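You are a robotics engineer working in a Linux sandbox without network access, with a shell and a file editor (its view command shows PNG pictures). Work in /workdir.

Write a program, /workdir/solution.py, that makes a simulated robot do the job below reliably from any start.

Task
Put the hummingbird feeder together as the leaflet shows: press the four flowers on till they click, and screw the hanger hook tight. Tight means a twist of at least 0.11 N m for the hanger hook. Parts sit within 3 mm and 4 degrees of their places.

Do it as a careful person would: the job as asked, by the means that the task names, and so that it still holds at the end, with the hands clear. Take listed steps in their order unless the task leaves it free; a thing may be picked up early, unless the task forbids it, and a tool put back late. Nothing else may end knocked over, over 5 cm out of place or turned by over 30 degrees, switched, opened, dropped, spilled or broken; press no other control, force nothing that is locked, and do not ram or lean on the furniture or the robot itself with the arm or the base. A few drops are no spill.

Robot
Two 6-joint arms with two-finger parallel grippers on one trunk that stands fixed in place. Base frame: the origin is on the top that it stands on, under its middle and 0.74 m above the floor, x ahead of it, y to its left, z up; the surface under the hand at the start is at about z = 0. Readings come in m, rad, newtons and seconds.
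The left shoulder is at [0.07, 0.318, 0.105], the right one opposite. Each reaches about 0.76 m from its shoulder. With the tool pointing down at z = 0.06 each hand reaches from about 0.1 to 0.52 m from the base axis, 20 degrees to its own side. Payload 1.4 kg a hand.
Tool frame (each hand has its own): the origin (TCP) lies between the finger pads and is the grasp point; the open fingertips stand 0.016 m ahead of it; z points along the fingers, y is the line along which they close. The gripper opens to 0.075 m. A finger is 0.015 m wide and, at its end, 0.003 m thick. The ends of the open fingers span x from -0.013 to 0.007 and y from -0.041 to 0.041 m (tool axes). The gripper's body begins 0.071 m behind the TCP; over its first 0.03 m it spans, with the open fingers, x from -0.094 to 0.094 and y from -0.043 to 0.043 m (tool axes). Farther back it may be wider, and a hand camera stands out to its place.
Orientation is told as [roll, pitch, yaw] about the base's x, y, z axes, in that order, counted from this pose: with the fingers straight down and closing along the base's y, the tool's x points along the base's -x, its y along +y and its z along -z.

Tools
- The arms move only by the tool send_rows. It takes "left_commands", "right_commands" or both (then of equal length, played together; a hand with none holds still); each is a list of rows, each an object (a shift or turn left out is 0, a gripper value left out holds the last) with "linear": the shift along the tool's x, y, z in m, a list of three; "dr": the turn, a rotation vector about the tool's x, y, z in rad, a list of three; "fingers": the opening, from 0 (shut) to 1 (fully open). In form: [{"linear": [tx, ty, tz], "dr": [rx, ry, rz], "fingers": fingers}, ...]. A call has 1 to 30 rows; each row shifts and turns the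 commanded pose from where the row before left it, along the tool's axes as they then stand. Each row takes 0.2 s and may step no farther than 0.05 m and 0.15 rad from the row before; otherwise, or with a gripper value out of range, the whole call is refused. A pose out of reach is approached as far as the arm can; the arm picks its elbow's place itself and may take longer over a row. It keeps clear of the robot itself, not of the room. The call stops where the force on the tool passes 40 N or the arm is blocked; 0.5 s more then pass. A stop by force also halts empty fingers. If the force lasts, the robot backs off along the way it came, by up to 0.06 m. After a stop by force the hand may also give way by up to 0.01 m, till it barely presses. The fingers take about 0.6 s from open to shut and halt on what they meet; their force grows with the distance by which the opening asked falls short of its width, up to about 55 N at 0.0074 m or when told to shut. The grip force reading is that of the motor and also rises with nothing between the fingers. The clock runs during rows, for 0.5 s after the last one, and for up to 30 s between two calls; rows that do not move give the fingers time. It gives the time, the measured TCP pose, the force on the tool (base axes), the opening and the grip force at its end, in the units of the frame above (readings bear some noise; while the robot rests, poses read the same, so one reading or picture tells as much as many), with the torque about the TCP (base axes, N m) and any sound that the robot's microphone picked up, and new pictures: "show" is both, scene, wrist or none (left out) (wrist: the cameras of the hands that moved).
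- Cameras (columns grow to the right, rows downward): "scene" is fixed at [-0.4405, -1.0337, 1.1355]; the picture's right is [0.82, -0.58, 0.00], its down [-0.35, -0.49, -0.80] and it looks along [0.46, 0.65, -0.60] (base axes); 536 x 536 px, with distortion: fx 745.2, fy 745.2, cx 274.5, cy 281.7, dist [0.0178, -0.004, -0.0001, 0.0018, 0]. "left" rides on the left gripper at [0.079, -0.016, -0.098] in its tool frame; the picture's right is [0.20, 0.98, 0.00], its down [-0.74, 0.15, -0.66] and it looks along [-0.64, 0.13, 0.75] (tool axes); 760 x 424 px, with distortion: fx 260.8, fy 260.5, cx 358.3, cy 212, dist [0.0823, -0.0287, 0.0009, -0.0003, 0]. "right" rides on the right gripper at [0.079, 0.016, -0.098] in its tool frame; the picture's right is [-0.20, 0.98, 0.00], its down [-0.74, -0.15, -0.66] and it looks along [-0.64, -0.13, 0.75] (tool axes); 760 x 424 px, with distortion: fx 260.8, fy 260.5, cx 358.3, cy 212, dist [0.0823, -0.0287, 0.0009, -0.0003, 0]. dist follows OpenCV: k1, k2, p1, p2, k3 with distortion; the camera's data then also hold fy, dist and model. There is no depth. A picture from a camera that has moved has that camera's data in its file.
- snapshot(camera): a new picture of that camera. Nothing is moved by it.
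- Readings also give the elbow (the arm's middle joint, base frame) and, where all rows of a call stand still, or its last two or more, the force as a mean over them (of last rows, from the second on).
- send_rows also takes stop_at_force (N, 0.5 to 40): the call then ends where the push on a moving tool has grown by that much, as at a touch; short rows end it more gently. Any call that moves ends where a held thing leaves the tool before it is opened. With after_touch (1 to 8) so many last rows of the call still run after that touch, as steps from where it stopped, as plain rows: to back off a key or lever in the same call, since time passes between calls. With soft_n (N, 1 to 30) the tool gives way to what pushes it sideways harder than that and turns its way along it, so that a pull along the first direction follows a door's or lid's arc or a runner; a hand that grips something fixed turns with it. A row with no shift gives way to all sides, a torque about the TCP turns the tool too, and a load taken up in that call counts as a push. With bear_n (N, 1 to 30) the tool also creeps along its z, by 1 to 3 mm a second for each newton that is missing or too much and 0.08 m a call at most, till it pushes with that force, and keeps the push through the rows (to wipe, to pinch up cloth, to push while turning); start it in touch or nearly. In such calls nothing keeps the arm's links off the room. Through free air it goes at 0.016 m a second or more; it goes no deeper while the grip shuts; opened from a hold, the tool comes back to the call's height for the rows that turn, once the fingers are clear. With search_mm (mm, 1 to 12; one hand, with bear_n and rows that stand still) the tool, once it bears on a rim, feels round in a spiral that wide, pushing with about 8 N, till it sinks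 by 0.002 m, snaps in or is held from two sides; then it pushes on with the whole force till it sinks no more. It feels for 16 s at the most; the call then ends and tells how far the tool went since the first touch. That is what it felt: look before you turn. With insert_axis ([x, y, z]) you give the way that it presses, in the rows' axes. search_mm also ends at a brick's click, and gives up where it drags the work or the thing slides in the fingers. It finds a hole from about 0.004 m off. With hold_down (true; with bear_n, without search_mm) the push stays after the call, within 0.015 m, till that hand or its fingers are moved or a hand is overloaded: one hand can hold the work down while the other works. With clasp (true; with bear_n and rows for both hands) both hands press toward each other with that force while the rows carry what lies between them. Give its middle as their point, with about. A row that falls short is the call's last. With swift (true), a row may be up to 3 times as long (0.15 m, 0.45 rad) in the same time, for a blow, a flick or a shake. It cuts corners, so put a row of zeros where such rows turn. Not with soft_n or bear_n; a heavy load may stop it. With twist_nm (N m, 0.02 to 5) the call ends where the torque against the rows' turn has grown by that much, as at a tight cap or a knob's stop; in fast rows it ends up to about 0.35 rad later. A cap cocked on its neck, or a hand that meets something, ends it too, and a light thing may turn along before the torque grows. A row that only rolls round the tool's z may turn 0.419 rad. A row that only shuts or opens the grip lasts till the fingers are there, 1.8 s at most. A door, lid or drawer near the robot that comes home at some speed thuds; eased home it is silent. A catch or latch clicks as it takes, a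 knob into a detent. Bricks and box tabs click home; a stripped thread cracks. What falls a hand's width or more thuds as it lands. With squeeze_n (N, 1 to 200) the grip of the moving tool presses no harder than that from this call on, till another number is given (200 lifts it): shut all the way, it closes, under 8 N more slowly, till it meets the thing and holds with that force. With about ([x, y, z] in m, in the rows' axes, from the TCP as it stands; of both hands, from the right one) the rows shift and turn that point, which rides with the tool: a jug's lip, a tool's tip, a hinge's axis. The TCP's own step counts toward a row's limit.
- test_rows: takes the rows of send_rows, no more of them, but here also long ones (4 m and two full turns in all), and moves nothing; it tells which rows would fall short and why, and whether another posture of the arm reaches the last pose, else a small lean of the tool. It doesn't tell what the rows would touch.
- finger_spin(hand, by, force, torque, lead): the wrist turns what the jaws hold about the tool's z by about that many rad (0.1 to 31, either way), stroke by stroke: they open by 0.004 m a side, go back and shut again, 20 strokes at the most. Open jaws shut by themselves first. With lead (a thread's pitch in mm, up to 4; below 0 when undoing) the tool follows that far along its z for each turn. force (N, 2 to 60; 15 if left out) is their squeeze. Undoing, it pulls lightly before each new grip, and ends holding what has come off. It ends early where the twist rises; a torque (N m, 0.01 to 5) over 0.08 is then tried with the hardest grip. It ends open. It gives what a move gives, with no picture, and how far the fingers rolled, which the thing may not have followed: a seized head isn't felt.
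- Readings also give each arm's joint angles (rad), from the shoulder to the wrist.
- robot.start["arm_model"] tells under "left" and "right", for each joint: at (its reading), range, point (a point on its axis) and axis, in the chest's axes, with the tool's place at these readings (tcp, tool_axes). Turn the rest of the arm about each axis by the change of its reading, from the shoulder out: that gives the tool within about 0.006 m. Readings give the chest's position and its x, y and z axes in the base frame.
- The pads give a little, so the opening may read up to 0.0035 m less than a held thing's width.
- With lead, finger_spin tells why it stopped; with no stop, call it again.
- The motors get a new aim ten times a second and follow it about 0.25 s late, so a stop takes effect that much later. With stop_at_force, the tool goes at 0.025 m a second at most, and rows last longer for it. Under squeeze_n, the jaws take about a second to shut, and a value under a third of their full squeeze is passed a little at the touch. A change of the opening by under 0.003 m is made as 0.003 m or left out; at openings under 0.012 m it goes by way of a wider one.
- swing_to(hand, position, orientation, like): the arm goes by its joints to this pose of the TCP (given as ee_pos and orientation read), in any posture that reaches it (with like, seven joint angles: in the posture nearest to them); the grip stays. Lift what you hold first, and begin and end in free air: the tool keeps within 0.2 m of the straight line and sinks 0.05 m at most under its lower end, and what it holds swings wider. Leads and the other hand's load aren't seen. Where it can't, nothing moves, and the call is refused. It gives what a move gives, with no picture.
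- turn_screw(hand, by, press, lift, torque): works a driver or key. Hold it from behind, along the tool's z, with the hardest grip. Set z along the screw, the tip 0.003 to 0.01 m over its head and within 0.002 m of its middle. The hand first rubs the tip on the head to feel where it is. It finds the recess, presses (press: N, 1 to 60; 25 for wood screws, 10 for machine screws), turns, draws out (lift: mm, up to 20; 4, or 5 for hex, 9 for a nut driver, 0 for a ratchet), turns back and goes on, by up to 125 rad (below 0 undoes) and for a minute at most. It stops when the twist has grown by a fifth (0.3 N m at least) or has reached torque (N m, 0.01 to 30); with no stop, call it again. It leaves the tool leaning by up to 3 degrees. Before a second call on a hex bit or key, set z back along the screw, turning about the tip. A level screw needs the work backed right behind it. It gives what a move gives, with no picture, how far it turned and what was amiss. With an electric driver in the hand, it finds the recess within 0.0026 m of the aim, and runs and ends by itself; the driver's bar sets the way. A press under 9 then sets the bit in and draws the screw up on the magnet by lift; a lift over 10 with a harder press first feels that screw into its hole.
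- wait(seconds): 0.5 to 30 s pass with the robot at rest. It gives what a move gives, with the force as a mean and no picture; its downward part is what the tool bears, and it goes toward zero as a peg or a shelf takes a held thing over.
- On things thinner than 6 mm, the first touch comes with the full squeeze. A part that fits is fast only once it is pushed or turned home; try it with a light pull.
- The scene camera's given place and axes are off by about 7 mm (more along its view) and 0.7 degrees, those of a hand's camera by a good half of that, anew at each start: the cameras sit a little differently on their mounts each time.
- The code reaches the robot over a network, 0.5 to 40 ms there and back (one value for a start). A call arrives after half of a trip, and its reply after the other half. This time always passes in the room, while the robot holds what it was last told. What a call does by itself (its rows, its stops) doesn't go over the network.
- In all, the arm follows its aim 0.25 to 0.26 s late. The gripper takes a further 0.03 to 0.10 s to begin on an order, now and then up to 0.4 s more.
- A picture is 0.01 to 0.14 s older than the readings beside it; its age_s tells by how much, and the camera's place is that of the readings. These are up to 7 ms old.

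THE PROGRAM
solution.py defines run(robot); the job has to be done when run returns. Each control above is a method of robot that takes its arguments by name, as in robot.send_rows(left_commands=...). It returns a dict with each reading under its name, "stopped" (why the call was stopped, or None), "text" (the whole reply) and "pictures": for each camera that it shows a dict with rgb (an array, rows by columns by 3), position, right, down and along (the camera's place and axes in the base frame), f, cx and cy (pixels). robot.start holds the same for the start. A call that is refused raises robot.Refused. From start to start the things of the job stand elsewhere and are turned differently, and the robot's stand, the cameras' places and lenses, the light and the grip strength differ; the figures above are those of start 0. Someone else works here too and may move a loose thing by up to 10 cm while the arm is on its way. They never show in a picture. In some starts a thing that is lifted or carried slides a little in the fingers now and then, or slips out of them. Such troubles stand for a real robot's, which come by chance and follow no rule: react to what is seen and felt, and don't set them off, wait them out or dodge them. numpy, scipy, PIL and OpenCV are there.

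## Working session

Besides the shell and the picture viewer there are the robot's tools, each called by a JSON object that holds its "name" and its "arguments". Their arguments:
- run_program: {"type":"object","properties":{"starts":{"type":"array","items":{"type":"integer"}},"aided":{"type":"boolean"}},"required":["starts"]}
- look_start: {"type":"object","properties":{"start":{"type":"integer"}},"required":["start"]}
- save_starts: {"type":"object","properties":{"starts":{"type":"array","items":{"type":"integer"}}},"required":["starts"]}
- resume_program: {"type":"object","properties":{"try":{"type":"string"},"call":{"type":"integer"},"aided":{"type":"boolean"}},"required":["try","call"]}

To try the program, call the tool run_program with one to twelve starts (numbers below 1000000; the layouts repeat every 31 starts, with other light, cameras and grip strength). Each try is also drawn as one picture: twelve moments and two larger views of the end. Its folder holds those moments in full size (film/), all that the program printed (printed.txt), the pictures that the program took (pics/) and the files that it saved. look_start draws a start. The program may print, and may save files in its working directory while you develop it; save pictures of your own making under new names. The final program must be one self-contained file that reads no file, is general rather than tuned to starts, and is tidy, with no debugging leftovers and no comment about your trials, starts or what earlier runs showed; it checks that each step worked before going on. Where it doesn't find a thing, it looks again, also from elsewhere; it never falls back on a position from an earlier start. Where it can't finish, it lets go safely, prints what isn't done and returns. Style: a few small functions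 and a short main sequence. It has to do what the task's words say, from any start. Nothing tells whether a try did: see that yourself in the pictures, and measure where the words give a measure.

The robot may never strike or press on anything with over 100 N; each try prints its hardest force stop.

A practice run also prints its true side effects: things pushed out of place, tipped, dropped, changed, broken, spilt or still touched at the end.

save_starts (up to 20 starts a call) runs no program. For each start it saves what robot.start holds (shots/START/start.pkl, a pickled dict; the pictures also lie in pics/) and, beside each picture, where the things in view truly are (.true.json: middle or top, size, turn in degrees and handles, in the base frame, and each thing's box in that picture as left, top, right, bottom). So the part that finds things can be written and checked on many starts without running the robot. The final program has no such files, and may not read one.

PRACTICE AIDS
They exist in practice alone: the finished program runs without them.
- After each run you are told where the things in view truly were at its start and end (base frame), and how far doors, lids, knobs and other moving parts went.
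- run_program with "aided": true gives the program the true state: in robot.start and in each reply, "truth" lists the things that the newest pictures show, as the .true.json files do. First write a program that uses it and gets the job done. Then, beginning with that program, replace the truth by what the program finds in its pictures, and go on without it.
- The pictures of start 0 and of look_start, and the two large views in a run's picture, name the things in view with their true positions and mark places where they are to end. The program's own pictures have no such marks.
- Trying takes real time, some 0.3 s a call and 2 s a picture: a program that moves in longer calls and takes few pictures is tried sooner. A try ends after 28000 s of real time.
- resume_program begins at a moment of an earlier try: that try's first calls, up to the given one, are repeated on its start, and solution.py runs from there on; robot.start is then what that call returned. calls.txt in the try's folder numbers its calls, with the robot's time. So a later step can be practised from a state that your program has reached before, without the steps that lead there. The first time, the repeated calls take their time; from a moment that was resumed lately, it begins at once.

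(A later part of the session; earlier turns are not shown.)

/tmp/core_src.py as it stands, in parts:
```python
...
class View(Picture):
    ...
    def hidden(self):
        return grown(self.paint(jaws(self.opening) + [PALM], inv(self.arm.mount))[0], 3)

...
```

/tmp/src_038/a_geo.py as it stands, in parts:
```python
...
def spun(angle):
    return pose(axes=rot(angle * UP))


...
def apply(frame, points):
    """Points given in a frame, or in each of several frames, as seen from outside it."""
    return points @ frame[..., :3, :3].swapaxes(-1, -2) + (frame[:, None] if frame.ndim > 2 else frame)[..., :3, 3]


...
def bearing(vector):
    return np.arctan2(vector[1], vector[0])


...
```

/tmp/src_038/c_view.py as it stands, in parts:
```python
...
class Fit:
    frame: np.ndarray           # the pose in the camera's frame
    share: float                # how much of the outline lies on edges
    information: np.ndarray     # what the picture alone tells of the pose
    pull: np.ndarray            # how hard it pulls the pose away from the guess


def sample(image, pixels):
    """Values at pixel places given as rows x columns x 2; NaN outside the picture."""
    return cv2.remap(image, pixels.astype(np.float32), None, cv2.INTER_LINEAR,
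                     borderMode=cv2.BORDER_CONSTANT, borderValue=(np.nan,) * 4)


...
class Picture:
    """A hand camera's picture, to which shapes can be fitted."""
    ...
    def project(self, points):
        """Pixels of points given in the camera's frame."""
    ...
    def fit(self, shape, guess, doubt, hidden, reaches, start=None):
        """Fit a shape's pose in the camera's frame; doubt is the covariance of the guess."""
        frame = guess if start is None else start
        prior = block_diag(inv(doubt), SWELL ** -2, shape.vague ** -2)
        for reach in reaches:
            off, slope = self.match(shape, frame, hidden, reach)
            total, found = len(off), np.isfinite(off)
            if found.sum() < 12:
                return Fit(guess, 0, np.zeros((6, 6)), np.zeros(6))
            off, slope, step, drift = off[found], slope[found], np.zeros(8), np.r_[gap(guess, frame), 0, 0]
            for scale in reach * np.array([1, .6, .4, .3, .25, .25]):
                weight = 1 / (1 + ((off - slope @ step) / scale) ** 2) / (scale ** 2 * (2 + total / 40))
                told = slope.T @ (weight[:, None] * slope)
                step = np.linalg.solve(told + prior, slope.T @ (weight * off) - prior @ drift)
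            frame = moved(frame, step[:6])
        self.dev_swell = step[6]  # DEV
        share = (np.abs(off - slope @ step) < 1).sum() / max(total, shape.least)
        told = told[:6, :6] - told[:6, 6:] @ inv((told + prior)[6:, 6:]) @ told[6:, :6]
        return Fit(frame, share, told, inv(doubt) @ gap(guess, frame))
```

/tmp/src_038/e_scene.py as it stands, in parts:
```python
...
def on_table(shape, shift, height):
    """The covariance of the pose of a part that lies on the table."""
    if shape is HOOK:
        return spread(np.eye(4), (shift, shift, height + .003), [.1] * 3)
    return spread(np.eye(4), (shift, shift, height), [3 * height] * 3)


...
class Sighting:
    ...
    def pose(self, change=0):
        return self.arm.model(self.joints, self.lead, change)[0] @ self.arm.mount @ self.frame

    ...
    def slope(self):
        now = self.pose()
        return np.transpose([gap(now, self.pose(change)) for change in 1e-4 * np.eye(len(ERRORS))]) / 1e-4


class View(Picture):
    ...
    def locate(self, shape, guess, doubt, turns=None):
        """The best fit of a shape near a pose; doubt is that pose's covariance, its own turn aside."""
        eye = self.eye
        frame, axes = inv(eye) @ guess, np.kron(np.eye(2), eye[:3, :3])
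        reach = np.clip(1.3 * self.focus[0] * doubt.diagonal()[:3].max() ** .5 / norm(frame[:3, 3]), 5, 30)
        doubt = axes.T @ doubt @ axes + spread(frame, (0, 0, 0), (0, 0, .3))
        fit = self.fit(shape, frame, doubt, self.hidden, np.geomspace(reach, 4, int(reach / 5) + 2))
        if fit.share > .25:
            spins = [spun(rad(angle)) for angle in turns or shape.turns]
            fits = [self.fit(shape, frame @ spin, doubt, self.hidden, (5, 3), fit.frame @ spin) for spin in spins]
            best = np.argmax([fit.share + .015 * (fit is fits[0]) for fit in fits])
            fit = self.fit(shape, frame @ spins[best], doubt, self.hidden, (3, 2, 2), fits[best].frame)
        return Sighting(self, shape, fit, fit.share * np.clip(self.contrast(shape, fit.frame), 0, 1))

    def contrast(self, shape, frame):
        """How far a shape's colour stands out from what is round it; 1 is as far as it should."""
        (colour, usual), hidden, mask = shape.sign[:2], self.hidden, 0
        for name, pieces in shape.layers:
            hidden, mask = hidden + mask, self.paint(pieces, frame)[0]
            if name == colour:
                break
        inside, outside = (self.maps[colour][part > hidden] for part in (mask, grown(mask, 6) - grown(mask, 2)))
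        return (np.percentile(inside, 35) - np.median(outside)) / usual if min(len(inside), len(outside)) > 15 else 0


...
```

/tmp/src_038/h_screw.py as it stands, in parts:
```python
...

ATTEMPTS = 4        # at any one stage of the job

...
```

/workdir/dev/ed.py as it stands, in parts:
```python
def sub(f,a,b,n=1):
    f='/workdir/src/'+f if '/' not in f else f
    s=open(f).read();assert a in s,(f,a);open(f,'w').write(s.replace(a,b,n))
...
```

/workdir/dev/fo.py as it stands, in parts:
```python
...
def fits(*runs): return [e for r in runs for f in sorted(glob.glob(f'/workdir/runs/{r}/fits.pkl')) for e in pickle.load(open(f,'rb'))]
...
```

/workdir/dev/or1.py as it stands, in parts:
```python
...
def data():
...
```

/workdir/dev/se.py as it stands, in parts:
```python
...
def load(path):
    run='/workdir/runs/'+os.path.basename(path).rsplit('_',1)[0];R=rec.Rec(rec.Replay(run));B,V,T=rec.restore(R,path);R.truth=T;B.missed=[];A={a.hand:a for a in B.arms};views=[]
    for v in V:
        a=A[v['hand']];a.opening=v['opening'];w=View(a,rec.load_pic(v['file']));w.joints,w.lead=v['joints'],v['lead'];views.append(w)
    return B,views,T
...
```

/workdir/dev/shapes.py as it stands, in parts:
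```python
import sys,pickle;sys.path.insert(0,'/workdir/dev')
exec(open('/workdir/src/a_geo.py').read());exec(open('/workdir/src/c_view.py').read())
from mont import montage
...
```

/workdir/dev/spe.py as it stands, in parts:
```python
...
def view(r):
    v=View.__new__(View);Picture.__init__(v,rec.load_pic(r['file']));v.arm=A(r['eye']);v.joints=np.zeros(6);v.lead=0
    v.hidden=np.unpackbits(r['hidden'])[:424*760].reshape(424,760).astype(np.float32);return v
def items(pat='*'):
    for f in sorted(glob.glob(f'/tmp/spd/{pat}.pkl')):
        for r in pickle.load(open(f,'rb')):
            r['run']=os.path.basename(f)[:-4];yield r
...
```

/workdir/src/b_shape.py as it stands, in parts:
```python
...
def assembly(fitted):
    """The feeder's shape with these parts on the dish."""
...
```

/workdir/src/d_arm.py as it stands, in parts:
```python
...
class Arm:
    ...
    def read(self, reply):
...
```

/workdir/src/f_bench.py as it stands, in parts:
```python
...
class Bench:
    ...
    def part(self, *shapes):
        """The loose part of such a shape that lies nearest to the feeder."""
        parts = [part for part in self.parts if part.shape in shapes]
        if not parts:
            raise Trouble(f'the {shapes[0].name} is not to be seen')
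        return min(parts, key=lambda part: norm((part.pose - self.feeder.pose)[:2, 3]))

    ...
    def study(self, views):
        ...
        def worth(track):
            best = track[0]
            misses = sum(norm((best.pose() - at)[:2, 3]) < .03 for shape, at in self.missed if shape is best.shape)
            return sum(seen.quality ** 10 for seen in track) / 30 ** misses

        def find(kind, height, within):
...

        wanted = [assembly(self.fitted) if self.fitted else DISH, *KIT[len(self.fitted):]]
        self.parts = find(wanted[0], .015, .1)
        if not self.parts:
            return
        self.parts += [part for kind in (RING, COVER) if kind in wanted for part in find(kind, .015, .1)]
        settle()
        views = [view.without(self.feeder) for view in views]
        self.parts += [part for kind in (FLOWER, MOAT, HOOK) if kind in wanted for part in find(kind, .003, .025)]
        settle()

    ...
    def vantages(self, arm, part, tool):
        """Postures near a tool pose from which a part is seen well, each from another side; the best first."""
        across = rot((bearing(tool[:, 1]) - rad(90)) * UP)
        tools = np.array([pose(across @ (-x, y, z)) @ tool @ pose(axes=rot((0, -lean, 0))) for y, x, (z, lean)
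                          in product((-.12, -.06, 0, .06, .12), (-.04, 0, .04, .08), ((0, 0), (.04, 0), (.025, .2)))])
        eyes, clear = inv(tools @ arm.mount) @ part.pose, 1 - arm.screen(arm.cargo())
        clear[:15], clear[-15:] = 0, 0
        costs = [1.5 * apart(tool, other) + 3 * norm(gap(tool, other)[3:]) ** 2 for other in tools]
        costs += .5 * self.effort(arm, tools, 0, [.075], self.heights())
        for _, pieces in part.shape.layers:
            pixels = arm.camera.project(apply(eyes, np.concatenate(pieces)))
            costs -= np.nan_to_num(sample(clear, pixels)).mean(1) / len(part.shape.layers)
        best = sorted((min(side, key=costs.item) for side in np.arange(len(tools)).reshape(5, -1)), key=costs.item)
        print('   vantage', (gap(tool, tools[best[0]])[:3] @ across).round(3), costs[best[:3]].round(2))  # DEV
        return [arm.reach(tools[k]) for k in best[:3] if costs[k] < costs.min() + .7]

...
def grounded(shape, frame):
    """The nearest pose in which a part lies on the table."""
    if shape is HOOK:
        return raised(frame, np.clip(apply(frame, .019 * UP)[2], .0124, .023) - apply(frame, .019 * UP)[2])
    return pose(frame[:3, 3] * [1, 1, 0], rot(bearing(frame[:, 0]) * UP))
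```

```bash
cd /workdir; python - <<'E'
import sys;sys.path.insert(0,'dev')
from ed import sub
sub('src/c_view.py','''    share: float                # how much of the outline lies on edges
''','''    share: float                # how much of the outline lies on edges
    holes: float                # how many holes lie on dark spots
''')
sub('src/c_view.py',"return Fit(guess, 0, np.zeros((6, 6)), np.zeros(6))","return Fit(guess, 0, 0, np.zeros((6, 6)), np.zeros(6))")
sub('src/c_view.py','''        share = (np.abs(off - slope @ step) < 1).sum() / max(total, shape.least)
''','''        close = np.abs(off - slope @ step) < 1
        share, holes = close.sum() / max(total, shape.least), (close & (slope[:, 6] == 0)).sum() / 16
''')
sub('src/c_view.py',"return Fit(frame, share, told,","return Fit(frame, share, holes, told,")
sub('src/e_scene.py',"            best = np.argmax([fit.share + .015 * (fit is fits[0]) for fit in fits])","""            worth = [fit.share + .07 * fit.holes for fit in fits]
            best = np.argmax([worth[0] + .015 * max(len(shape.holes), 1), *worth[1:]])""")
sub('src/f_bench.py','''        for _, pieces in part.shape.layers:
            pixels = arm.camera.project(apply(eyes, np.concatenate(pieces)))
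            costs -= np.nan_to_num(sample(clear, pixels)).mean(1) / len(part.shape.layers)
''','''        features = [np.concatenate(pieces) for _, pieces in [*part.shape.layers, (None, part.shape.holes)] if pieces]
        for points in features:
            costs -= np.nan_to_num(sample(clear, arm.camera.project(apply(eyes, points)))).mean(1) / len(features)
''')
E
cat > /tmp/q.py <<'E'
import sys;sys.path.insert(0,'/workdir/dev')
from spe import *
for r in items('038_start129'):
    if r['shape'] is None and r['shift']>.01 and len(r['fitted'])>1:
        v=view(r);sh=assembly([(globals()[n],a) for n,a in r['fitted']]);o=[]
        for d in (0,15,-25,35):
            g=grounded(sh,r['prior'])@spun(rad(d));s=v.locate(sh,g,on_table(sh,.012,.004));o.append('%.2f %.0f'%(s.share,np.degrees(bearing(s.pose()[:,0]))))
        print(r['n'],len(r['fitted']),'prior %.0f old %.0f'%(np.degrees(bearing(r['prior'][:,0])),np.degrees(bearing(r['after'][:,0]))),o)
E
python /tmp/q.py; sleep 420; cat /tmp/fc.log
```

```text
177 2 prior -0 old -15 ['0.78 -18', '0.78 -15', '0.78 -15', '0.75 75']
232 2 prior -14 old -1 ['0.74 -1', '0.74 -1', '0.75 -1', '0.74 -1']
277 3 prior -0 old -1 ['0.76 -1', '0.76 -1', '0.76 -1', '0.77 -1']
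347 4 prior 0 old -1 ['0.74 -1', '0.73 -1', '0.73 -1', '0.74 -1']
415 5 prior 0 old -1 ['0.81 -1', '0.82 -1', '0.81 -1', '0.82 -1']
488 6 prior 0 old -0 ['0.73 -0', '0.74 0', '0.74 -0', '0.73 -0']
```

```bash
cd /workdir; cat > /tmp/q.py <<'E'
import sys;sys.path.insert(0,'/workdir/dev')
from spe import *
r=[r for r in items('038_start129') if r['n']==177][0]
v=view(r);sh=assembly([(globals()[n],a) for n,a in r['fitted']]);im=cv2.resize(v.data['rgb'][...,::-1],None,fx=4,fy=4,interpolation=cv2.INTER_CUBIC)
old=Picture.fit
def fit(s,*a):
    f=old(s,*a);print(np.round(a[4],1),'%.2f holes %.1f yaw %.0f'%(f.share,f.holes,np.degrees(bearing((v.eye@f.frame)[:,0]))));return f
Picture.fit=fit
s=v.locate(sh,grounded(sh,r['prior']),on_table(sh,.012,.004))
for P,c in((s.pose(),(255,0,0)),(s.pose()@spun(rad(17)),(0,255,0))):
    for h in sh.holes:
        q=v.project(apply(inv(v.eye)@P,h)).mean(0);cv2.circle(im,tuple((q*4+1.5).astype(int)),12,c,1);print(c,q.round(),v.hidden[int(q[1]),int(q[0])])
cv2.imwrite('/tmp/m.png',im[100:1100,900:2200])
E
python /tmp/q.py; cat /tmp/fc.log
```

```text
[13.9  9.2  6.1  4. ] 0.71 holes 0.5 yaw 1
[5 3] 0.69 holes 0.0 yaw 1
[5 3] 0.69 holes 0.0 yaw -9
[5 3] 0.69 holes 0.0 yaw 11
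[5 3] 0.72 holes 0.5 yaw -19
[5 3] 0.69 holes 0.0 yaw 20
[5 3] 0.70 holes 0.0 yaw -29
[5 3] 0.69 holes 0.0 yaw 31
[5 3] 0.68 holes 0.0 yaw -40
[5 3] 0.67 holes 0.0 yaw 41
[3 2 2] 0.78 holes 0.5 yaw -18
(255, 0, 0) [390. 233.] 1.0
(255, 0, 0) [367. 182.] 1.0
(255, 0, 0) [298. 205.] 0.0
(255, 0, 0) [330. 249.] 1.0
(0, 255, 0) [395. 223.] 1.0
(0, 255, 0) [351. 179.] 1.0
(0, 255, 0) [296. 216.] 1.0
(0, 255, 0) [343. 251.] 0.0
```

View /tmp/m.png

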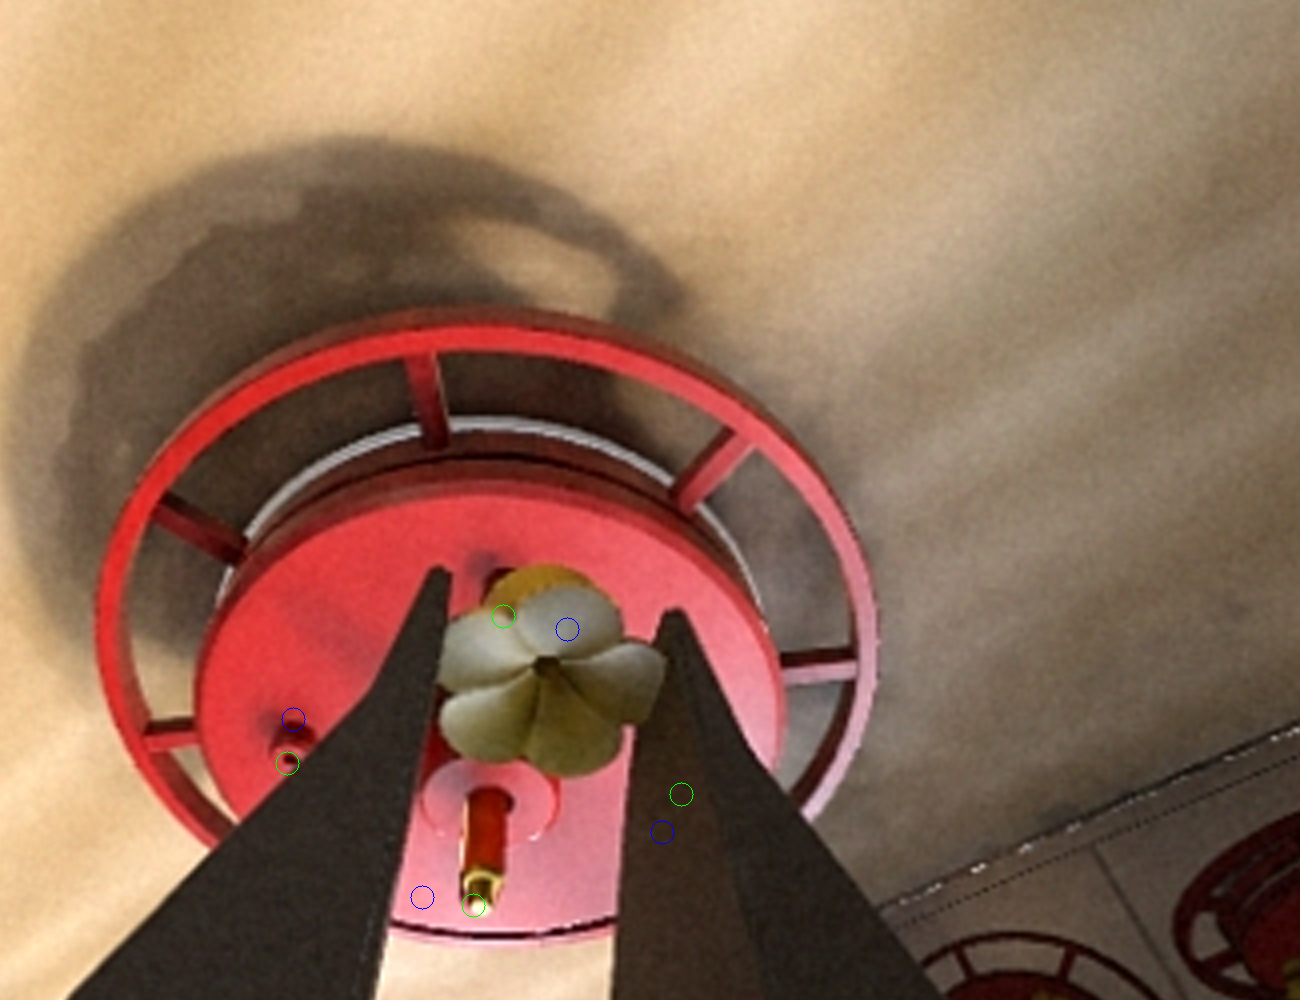

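```bash
cd /workdir; python - <<'E'
import sys;sys.path.insert(0,'dev')
from ed import sub
sub('src/c_view.py',"(close & (slope[:, 6] == 0)).sum() / 16","(close & (slope[:, 6] == 0)).sum() // 16")
sub('src/c_view.py',"    holes: float                # how many","    holes: int                  # how many")
E
python /tmp/q.py | sed -n 11p; sleep 200; cat /tmp/fc.log; ps aux | grep fc.py | head -3
```

```text
[3 2 2] 0.75 holes 0.0 yaw 1
59
agent    14139  0.0  0.0   4320  2696 ?        S    11:42   0:00 grep fc.py
```

```bash
cd /workdir; cat > /tmp/fa.py <<'E'
import pickle,numpy as np,os
from numpy.linalg import norm
R=pickle.load(open('/tmp/fc.pkl','rb'))
def tracks(r,q):
    S=sorted([(q(s),s) for s in r['S'] if q(s)>.45],key=lambda x:-x[0]/(x[1]['range']+1));G=[]
    for v,s in S:
        n=[g for g in G if norm(g[0]-s['at'][:2])<.025]
        if n: n[0][1].append((v,s))
        else: G.append((s['at'][:2],[(v,s)]))
    return G
def test(name,q,w,verbose=False,hide=False):
    M=[]
    for r in R:
        G=tracks(r,q);F=[f for k,f in enumerate(r['F']) if all(norm(f-g)>.02 for g in r['F'][:k])]
        if len(F)!=r['count']: continue
        nut=(r['hook'][0]@[0,0,.019,1])[:2] if r['hook'] else np.array([9,9])
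        real=[max([w(g[1]) for g in G if norm(g[0]-f)<.035]+[1e-9]) for f in F]
        ph=[(w(g[1]),norm(g[0]-nut)<.02,g[0].round(2)) for g in G if all(norm(g[0]-f)>.035 for f in F) and not(hide and norm(g[0]-nut)<.02)]
        p=max(ph+[(1e-9,0,0)],key=lambda x:x[0]);M.append((min(real)/p[0],os.path.basename(r['path'])[:-4],min(real),p))
    M.sort(key=lambda x:x[0]);print(name,len(M),'fail',sum(m[0]<1 for m in M),[float('%.2g'%m[0]) for m in M[:14]])
    if verbose:
        for m in M[:12]: print('   ',m[1],'%.3g %.3g'%(m[2],m[3][0]),m[3][1:])
for k in (1,2,3,4):
  for p in (10,6,4):
    test(f'pct{k} pow{p}',lambda s:s['share']*np.clip(s['c'][k],0,1),lambda t:sum(v**p for v,s in t),k==1 and p==10 or k==3 and p==6)
E
python /tmp/fa.py
```

```text
pct1 pow10 59 fail 7 [0.0087, 0.011, 0.13, 0.28, 0.34, 0.35, 0.42, 2.7, 3.9, 4.9, 5.8, 7.2, 7.8, 10.0]
    038_start135_763 0.00111 0.127 (np.True_, array([0.3 , 0.67]))
    038_start135_817 0.00235 0.205 (np.True_, array([0.3 , 0.67]))
    038_start135_665 0.00927 0.0703 (np.False_, array([0.44, 0.81]))
    038_start135_454 0.0125 0.0453 (np.True_, array([0.3 , 0.67]))
    038_start135_609 0.0135 0.0393 (np.True_, array([0.3 , 0.67]))
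    038_start135_511 0.0326 0.0927 (np.True_, array([0.3 , 0.67]))
    038_start135_130 0.0104 0.0249 (np.True_, array([0.3 , 0.67]))
    038_start135_76 0.0705 0.0262 (np.True_, array([0.3 , 0.67]))
    038_start150_558 0.645 0.164 (np.True_, array([0.37, 0.4 ]))
    038_start150_599 2.85 0.58 (np.True_, array([0.37, 0.4 ]))
    038_start150_78 0.552 0.095 (np.True_, array([0.26, 0.55]))
    038_start150_387 0.66 0.092 (np.True_, array([0.31, 0.45]))
pct1 pow6 59 fail 7 [0.037, 0.065, 0.32, 0.4, 0.48, 0.51, 0.56, 1.3, 2.3, 2.7, 3.0, 3.2, 3.4, 3.8]
pct1 pow4 59 fail 7 [0.073, 0.15, 0.42, 0.49, 0.58, 0.64, 0.65, 1.0, 1.6, 1.7, 1.8, 1.9, 2.0, 2.2]
pct2 pow10 59 fail 2 [0.57, 0.68, 3.3, 4.3, 4.5, 5.1, 5.9, 6.9, 6.9, 7.0, 7.8, 9.4, 10.0, 10.0]
pct2 pow6 59 fail 2 [0.87, 0.92, 2.0, 2.4, 2.5, 2.6, 2.8, 3.0, 3.0, 3.4, 3.7, 3.8, 4.1, 4.2]
pct2 pow4 59 fail 1 [0.99, 1.2, 1.5, 1.6, 1.8, 1.8, 1.8, 2.0, 2.1, 2.1, 2.2, 2.4, 2.4, 2.8]
pct3 pow10 59 fail 0 [1.0, 1.3, 2.4, 3.8, 4.5, 5.0, 5.1, 5.3, 5.9, 6.5, 6.7, 6.9, 7.0, 7.7]
pct3 pow6 59 fail 0 [1.4, 1.4, 2.4, 2.5, 2.6, 2.9, 2.9, 3.0, 3.4, 3.5, 3.6, 3.7, 3.8, 4.2]
    038_start135_763 0.619 0.456 (np.True_, array([0.3 , 0.67]))
    038_start135_817 0.91 0.665 (np.True_, array([0.3 , 0.67]))
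    038_start135_454 0.682 0.282 (np.True_, array([0.3 , 0.67]))
    038_start150_558 1.46 0.59 (np.True_, array([0.37, 0.4 ]))
    038_start145_75 1.46 0.565 (np.True_, array([0.46, 0.05]))
    038_start145_118 3.08 1.08 (np.True_, array([0.46, 0.05]))
    037_start95_578 2.28 0.783 (np.False_, array([0.9 , 0.06]))
    038_start150_78 1.4 0.467 (np.True_, array([0.26, 0.55]))
    037_start110_77 1.68 0.495 (np.True_, array([ 0.24, -0.14]))
    038_start135_665 1.27 0.365 (np.True_, array([0.3 , 0.67]))
    038_start135_511 1.7 0.471 (np.True_, array([0.3 , 0.67]))
    038_start133_425 3.38 0.904 (np.True_, array([0.54, 0.44]))
pct3 pow4 59 fail 0 [1.3, 1.6, 1.6, 1.8, 1.8, 1.8, 1.8, 2.1, 2.2, 2.4, 2.4, 2.6, 2.6, 2.8]
pct4 pow10 59 fail 0 [1.0, 1.3, 2.4, 3.8, 4.4, 4.5, 4.8, 5.0, 5.1, 5.9, 6.5, 6.7, 6.9, 7.0]
pct4 pow6 59 fail 0 [1.4, 1.4, 2.4, 2.5, 2.6, 2.9, 2.9, 3.0, 3.4, 3.4, 3.5, 3.6, 3.7, 3.8]
pct4 pow4 59 fail 0 [1.3, 1.6, 1.6, 1.8, 1.8, 1.8, 1.8, 2.1, 2.2, 2.4, 2.4, 2.6, 2.6, 2.6]
```

```bash
cd /workdir; python - <<'E'
s=open('/tmp/fa.py').read().split('for k in (1,2,3,4):')[0];exec(s)
for k in (1,2,3):
  for p in (10,6): test(f'pct{k} pow{p} hide',lambda s:s['share']*np.clip(s['c'][k],0,1),lambda t:sum(v**p for v,s in t),k==3 and p==10,True)
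bad=0
for r in R:
    if r['hook']:
        nut=(r['hook'][0]@[0,0,.019,1])[:2]
        if any(norm(nut-f)<.035 for f in r['F']): print('hook on flower',r['path'],r['hook'][1])
E
```

```text
pct1 pow10 hide 59 fail 5 [0.13, 0.16, 0.64, 0.77, 0.9, 1.2, 2.1, 8.6, 11.0, 18.0, 21.0, 22.0, 23.0, 25.0]
pct1 pow6 hide 59 fail 3 [0.4, 0.4, 0.85, 1.0, 1.4, 1.7, 2.1, 6.0, 6.3, 7.0, 7.3, 9.1, 9.6, 9.9]
pct2 pow10 hide 59 fail 0 [3.3, 6.8, 11.0, 12.0, 14.0, 17.0, 17.0, 21.0, 21.0, 24.0, 25.0, 27.0, 27.0, 29.0]
pct2 pow6 hide 59 fail 0 [3.7, 5.3, 6.3, 6.8, 7.8, 8.1, 8.1, 8.8, 9.0, 9.7, 9.8, 10.0, 11.0, 11.0]
pct3 pow10 hide 59 fail 0 [2.4, 3.3, 3.8, 5.0, 5.3, 6.5, 6.7, 10.0, 10.0, 10.0, 10.0, 11.0, 12.0, 13.0]
    037_start95_578 1.61 0.665 (np.False_, array([0.9 , 0.06]))
    038_start135_817 0.21 0.0643 (np.False_, array([0.9 , 0.21]))
    038_start135_454 0.244 0.0643 (np.False_, array([0.86, 0.16]))
    037_start95_75 2.17 0.434 (np.False_, array([0.9 , 0.06]))
    038_start135_665 0.374 0.0703 (np.False_, array([0.44, 0.81]))
    037_start95_270 1.9 0.293 (np.False_, array([0.86, 0.01]))
    037_start95_424 1.98 0.293 (np.False_, array([0.87, 0.02]))
    037_start95_640 4.48 0.449 (np.False_, array([0.9 , 0.06]))
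    038_start135_130 0.375 0.0374 (np.False_, array([0.87, 0.16]))
    038_start150_78 0.695 0.0673 (np.False_, array([0.46, 0.81]))
    038_start137_69 1.82 0.175 (np.False_, array([0.81, 0.05]))
    037_start95_484 3.33 0.308 (np.False_, array([0.87, 0.02]))
pct3 pow6 hide 59 fail 0 [2.9, 3.5, 4.7, 5.0, 5.0, 5.3, 6.1, 6.3, 6.3, 7.3, 7.6, 7.7, 7.8, 7.8]
```

```bash
cd /workdir; python - <<'E'
import sys;sys.path.insert(0,'dev')
from ed import sub
sub('src/f_bench.py','''            best = track[0]
            misses = sum(norm((best.pose() - at)[:2, 3]) < .03 for shape, at in self.missed if shape is best.shape)
''','''            nuts = [(FLOWER, part.track[0].pose() @ pose(.019 * UP)) for part in self.parts if part.shape is HOOK]
            best, doubts = track[0], self.missed + nuts     # the hook's nut looks much like a flower
            misses = sum(norm((best.pose() - at)[:2, 3]) < .03 for shape, at in doubts if shape is best.shape)
''')
sub('src/f_bench.py','''        self.parts += [part for kind in (FLOWER, MOAT, HOOK) if kind in wanted for part in find(kind, .003, .025)]
''','''        for kind in filter(wanted.count, (HOOK, FLOWER, MOAT)):
            self.parts += find(kind, .003, .025)
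''')
sub('src/e_scene.py','''        return (np.percentile(inside, 35) - np.median(outside)) / usual if min(len(inside), len(outside)) > 15 else 0''','''        if min(len(inside), len(outside)) <= 15:
            return 0
        glare = 50 if shape is FLOWER else 35       # the percentage of it that may be bleached
        return (np.percentile(inside, glare) - np.median(outside)) / usual''')
sub('src/h_screw.py',"ATTEMPTS = 4 ","ATTEMPTS = 5 ")
E
OMP_NUM_THREADS=1 python dev/se.py 038_start135_763 038_start135_76.  038_start135_76 038_start133_425 037_start95_75 038_start145_75 038_start150_78 2>&1 | cut -c1-260
```

```text
037_95_75 n0 dish 3.2/11 ring 2.1/9 cover 5.6/17 hook 1.2/9 flower 5.8/16 flower 3.6/18 flower 3.5/11 moat 2.1/12 ho[1.24] fl[7.24, 5.8, 3.57, 3.55, 0.55, 0.46, 0.27] mo[2.13] 13s
038_133_425 n5 yaw8 feeder 4.6/7 hook 1.7/8 moat 4.2/11 ho[1.67, 0.05] fl[3.7, 1.83, 0.43, 0.35] mo[4.23, 0.37, 0.12, 0.21] 17s
038_135_76 n0 dish 6.6/12 ring 3.8/13 cover 7.3/9 hook 0.4/15 flower 6.3/10 flower 6.7/11 flower 4.8/12 flower 1.3/9 moat 2.3/16 ho[0.35] fl[6.72, 6.27, 4.8, 1.31, 0.42, 0.13, 0.13] mo[2.3, 0.07] 13s
038_135_763 n5 yaw12 feeder 2.5/12 hook 0.3/13 moat 3.0/17 ho[0.32] fl[1.23, 0.53, 0.24, 0.16] mo[3.0, 0.12, 0.08] 10s
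038_135_763 n5 yaw12 feeder 2.5/12 hook 0.3/13 moat 3.0/17 ho[0.32] fl[1.23, 0.53, 0.24, 0.16] mo[3.0, 0.12, 0.08] 10s
038_145_75 n0 dish 2.1/9 ring 1.9/5 cover 5.5/11 hook 0.3/7 flower 3.8/9 flower 1.8/9 flower 1.7/10 moat 4.3/6 ho[0.31, 0.07] fl[4.34, 3.77, 1.85, 1.72, 0.81, 0.57, 0.13] mo[4.29, 0.13, 0.09] 14s
038_150_78 n0 dish 4.4/5 ring 2.5/5 cover 5.4/8 hook 0.5/8 flower 4.4/10 flower 2.4/11 moat 2.3/6 ho[0.51] fl[5.87, 4.68, 4.45, 2.45, 1.12, 0.18, 0.09] mo[2.28, 0.07] 13s
```

```bash
cd /workdir; cat dev/driver_full.py; cp dev/driver_full.py solution.py
```

```text
import sys; sys.path.insert(0,'/workdir/dev')
import rec
C=rec.build()
rec.LIMIT[0]=1300
def run(robot):
    rec.main(robot,C.run)
```

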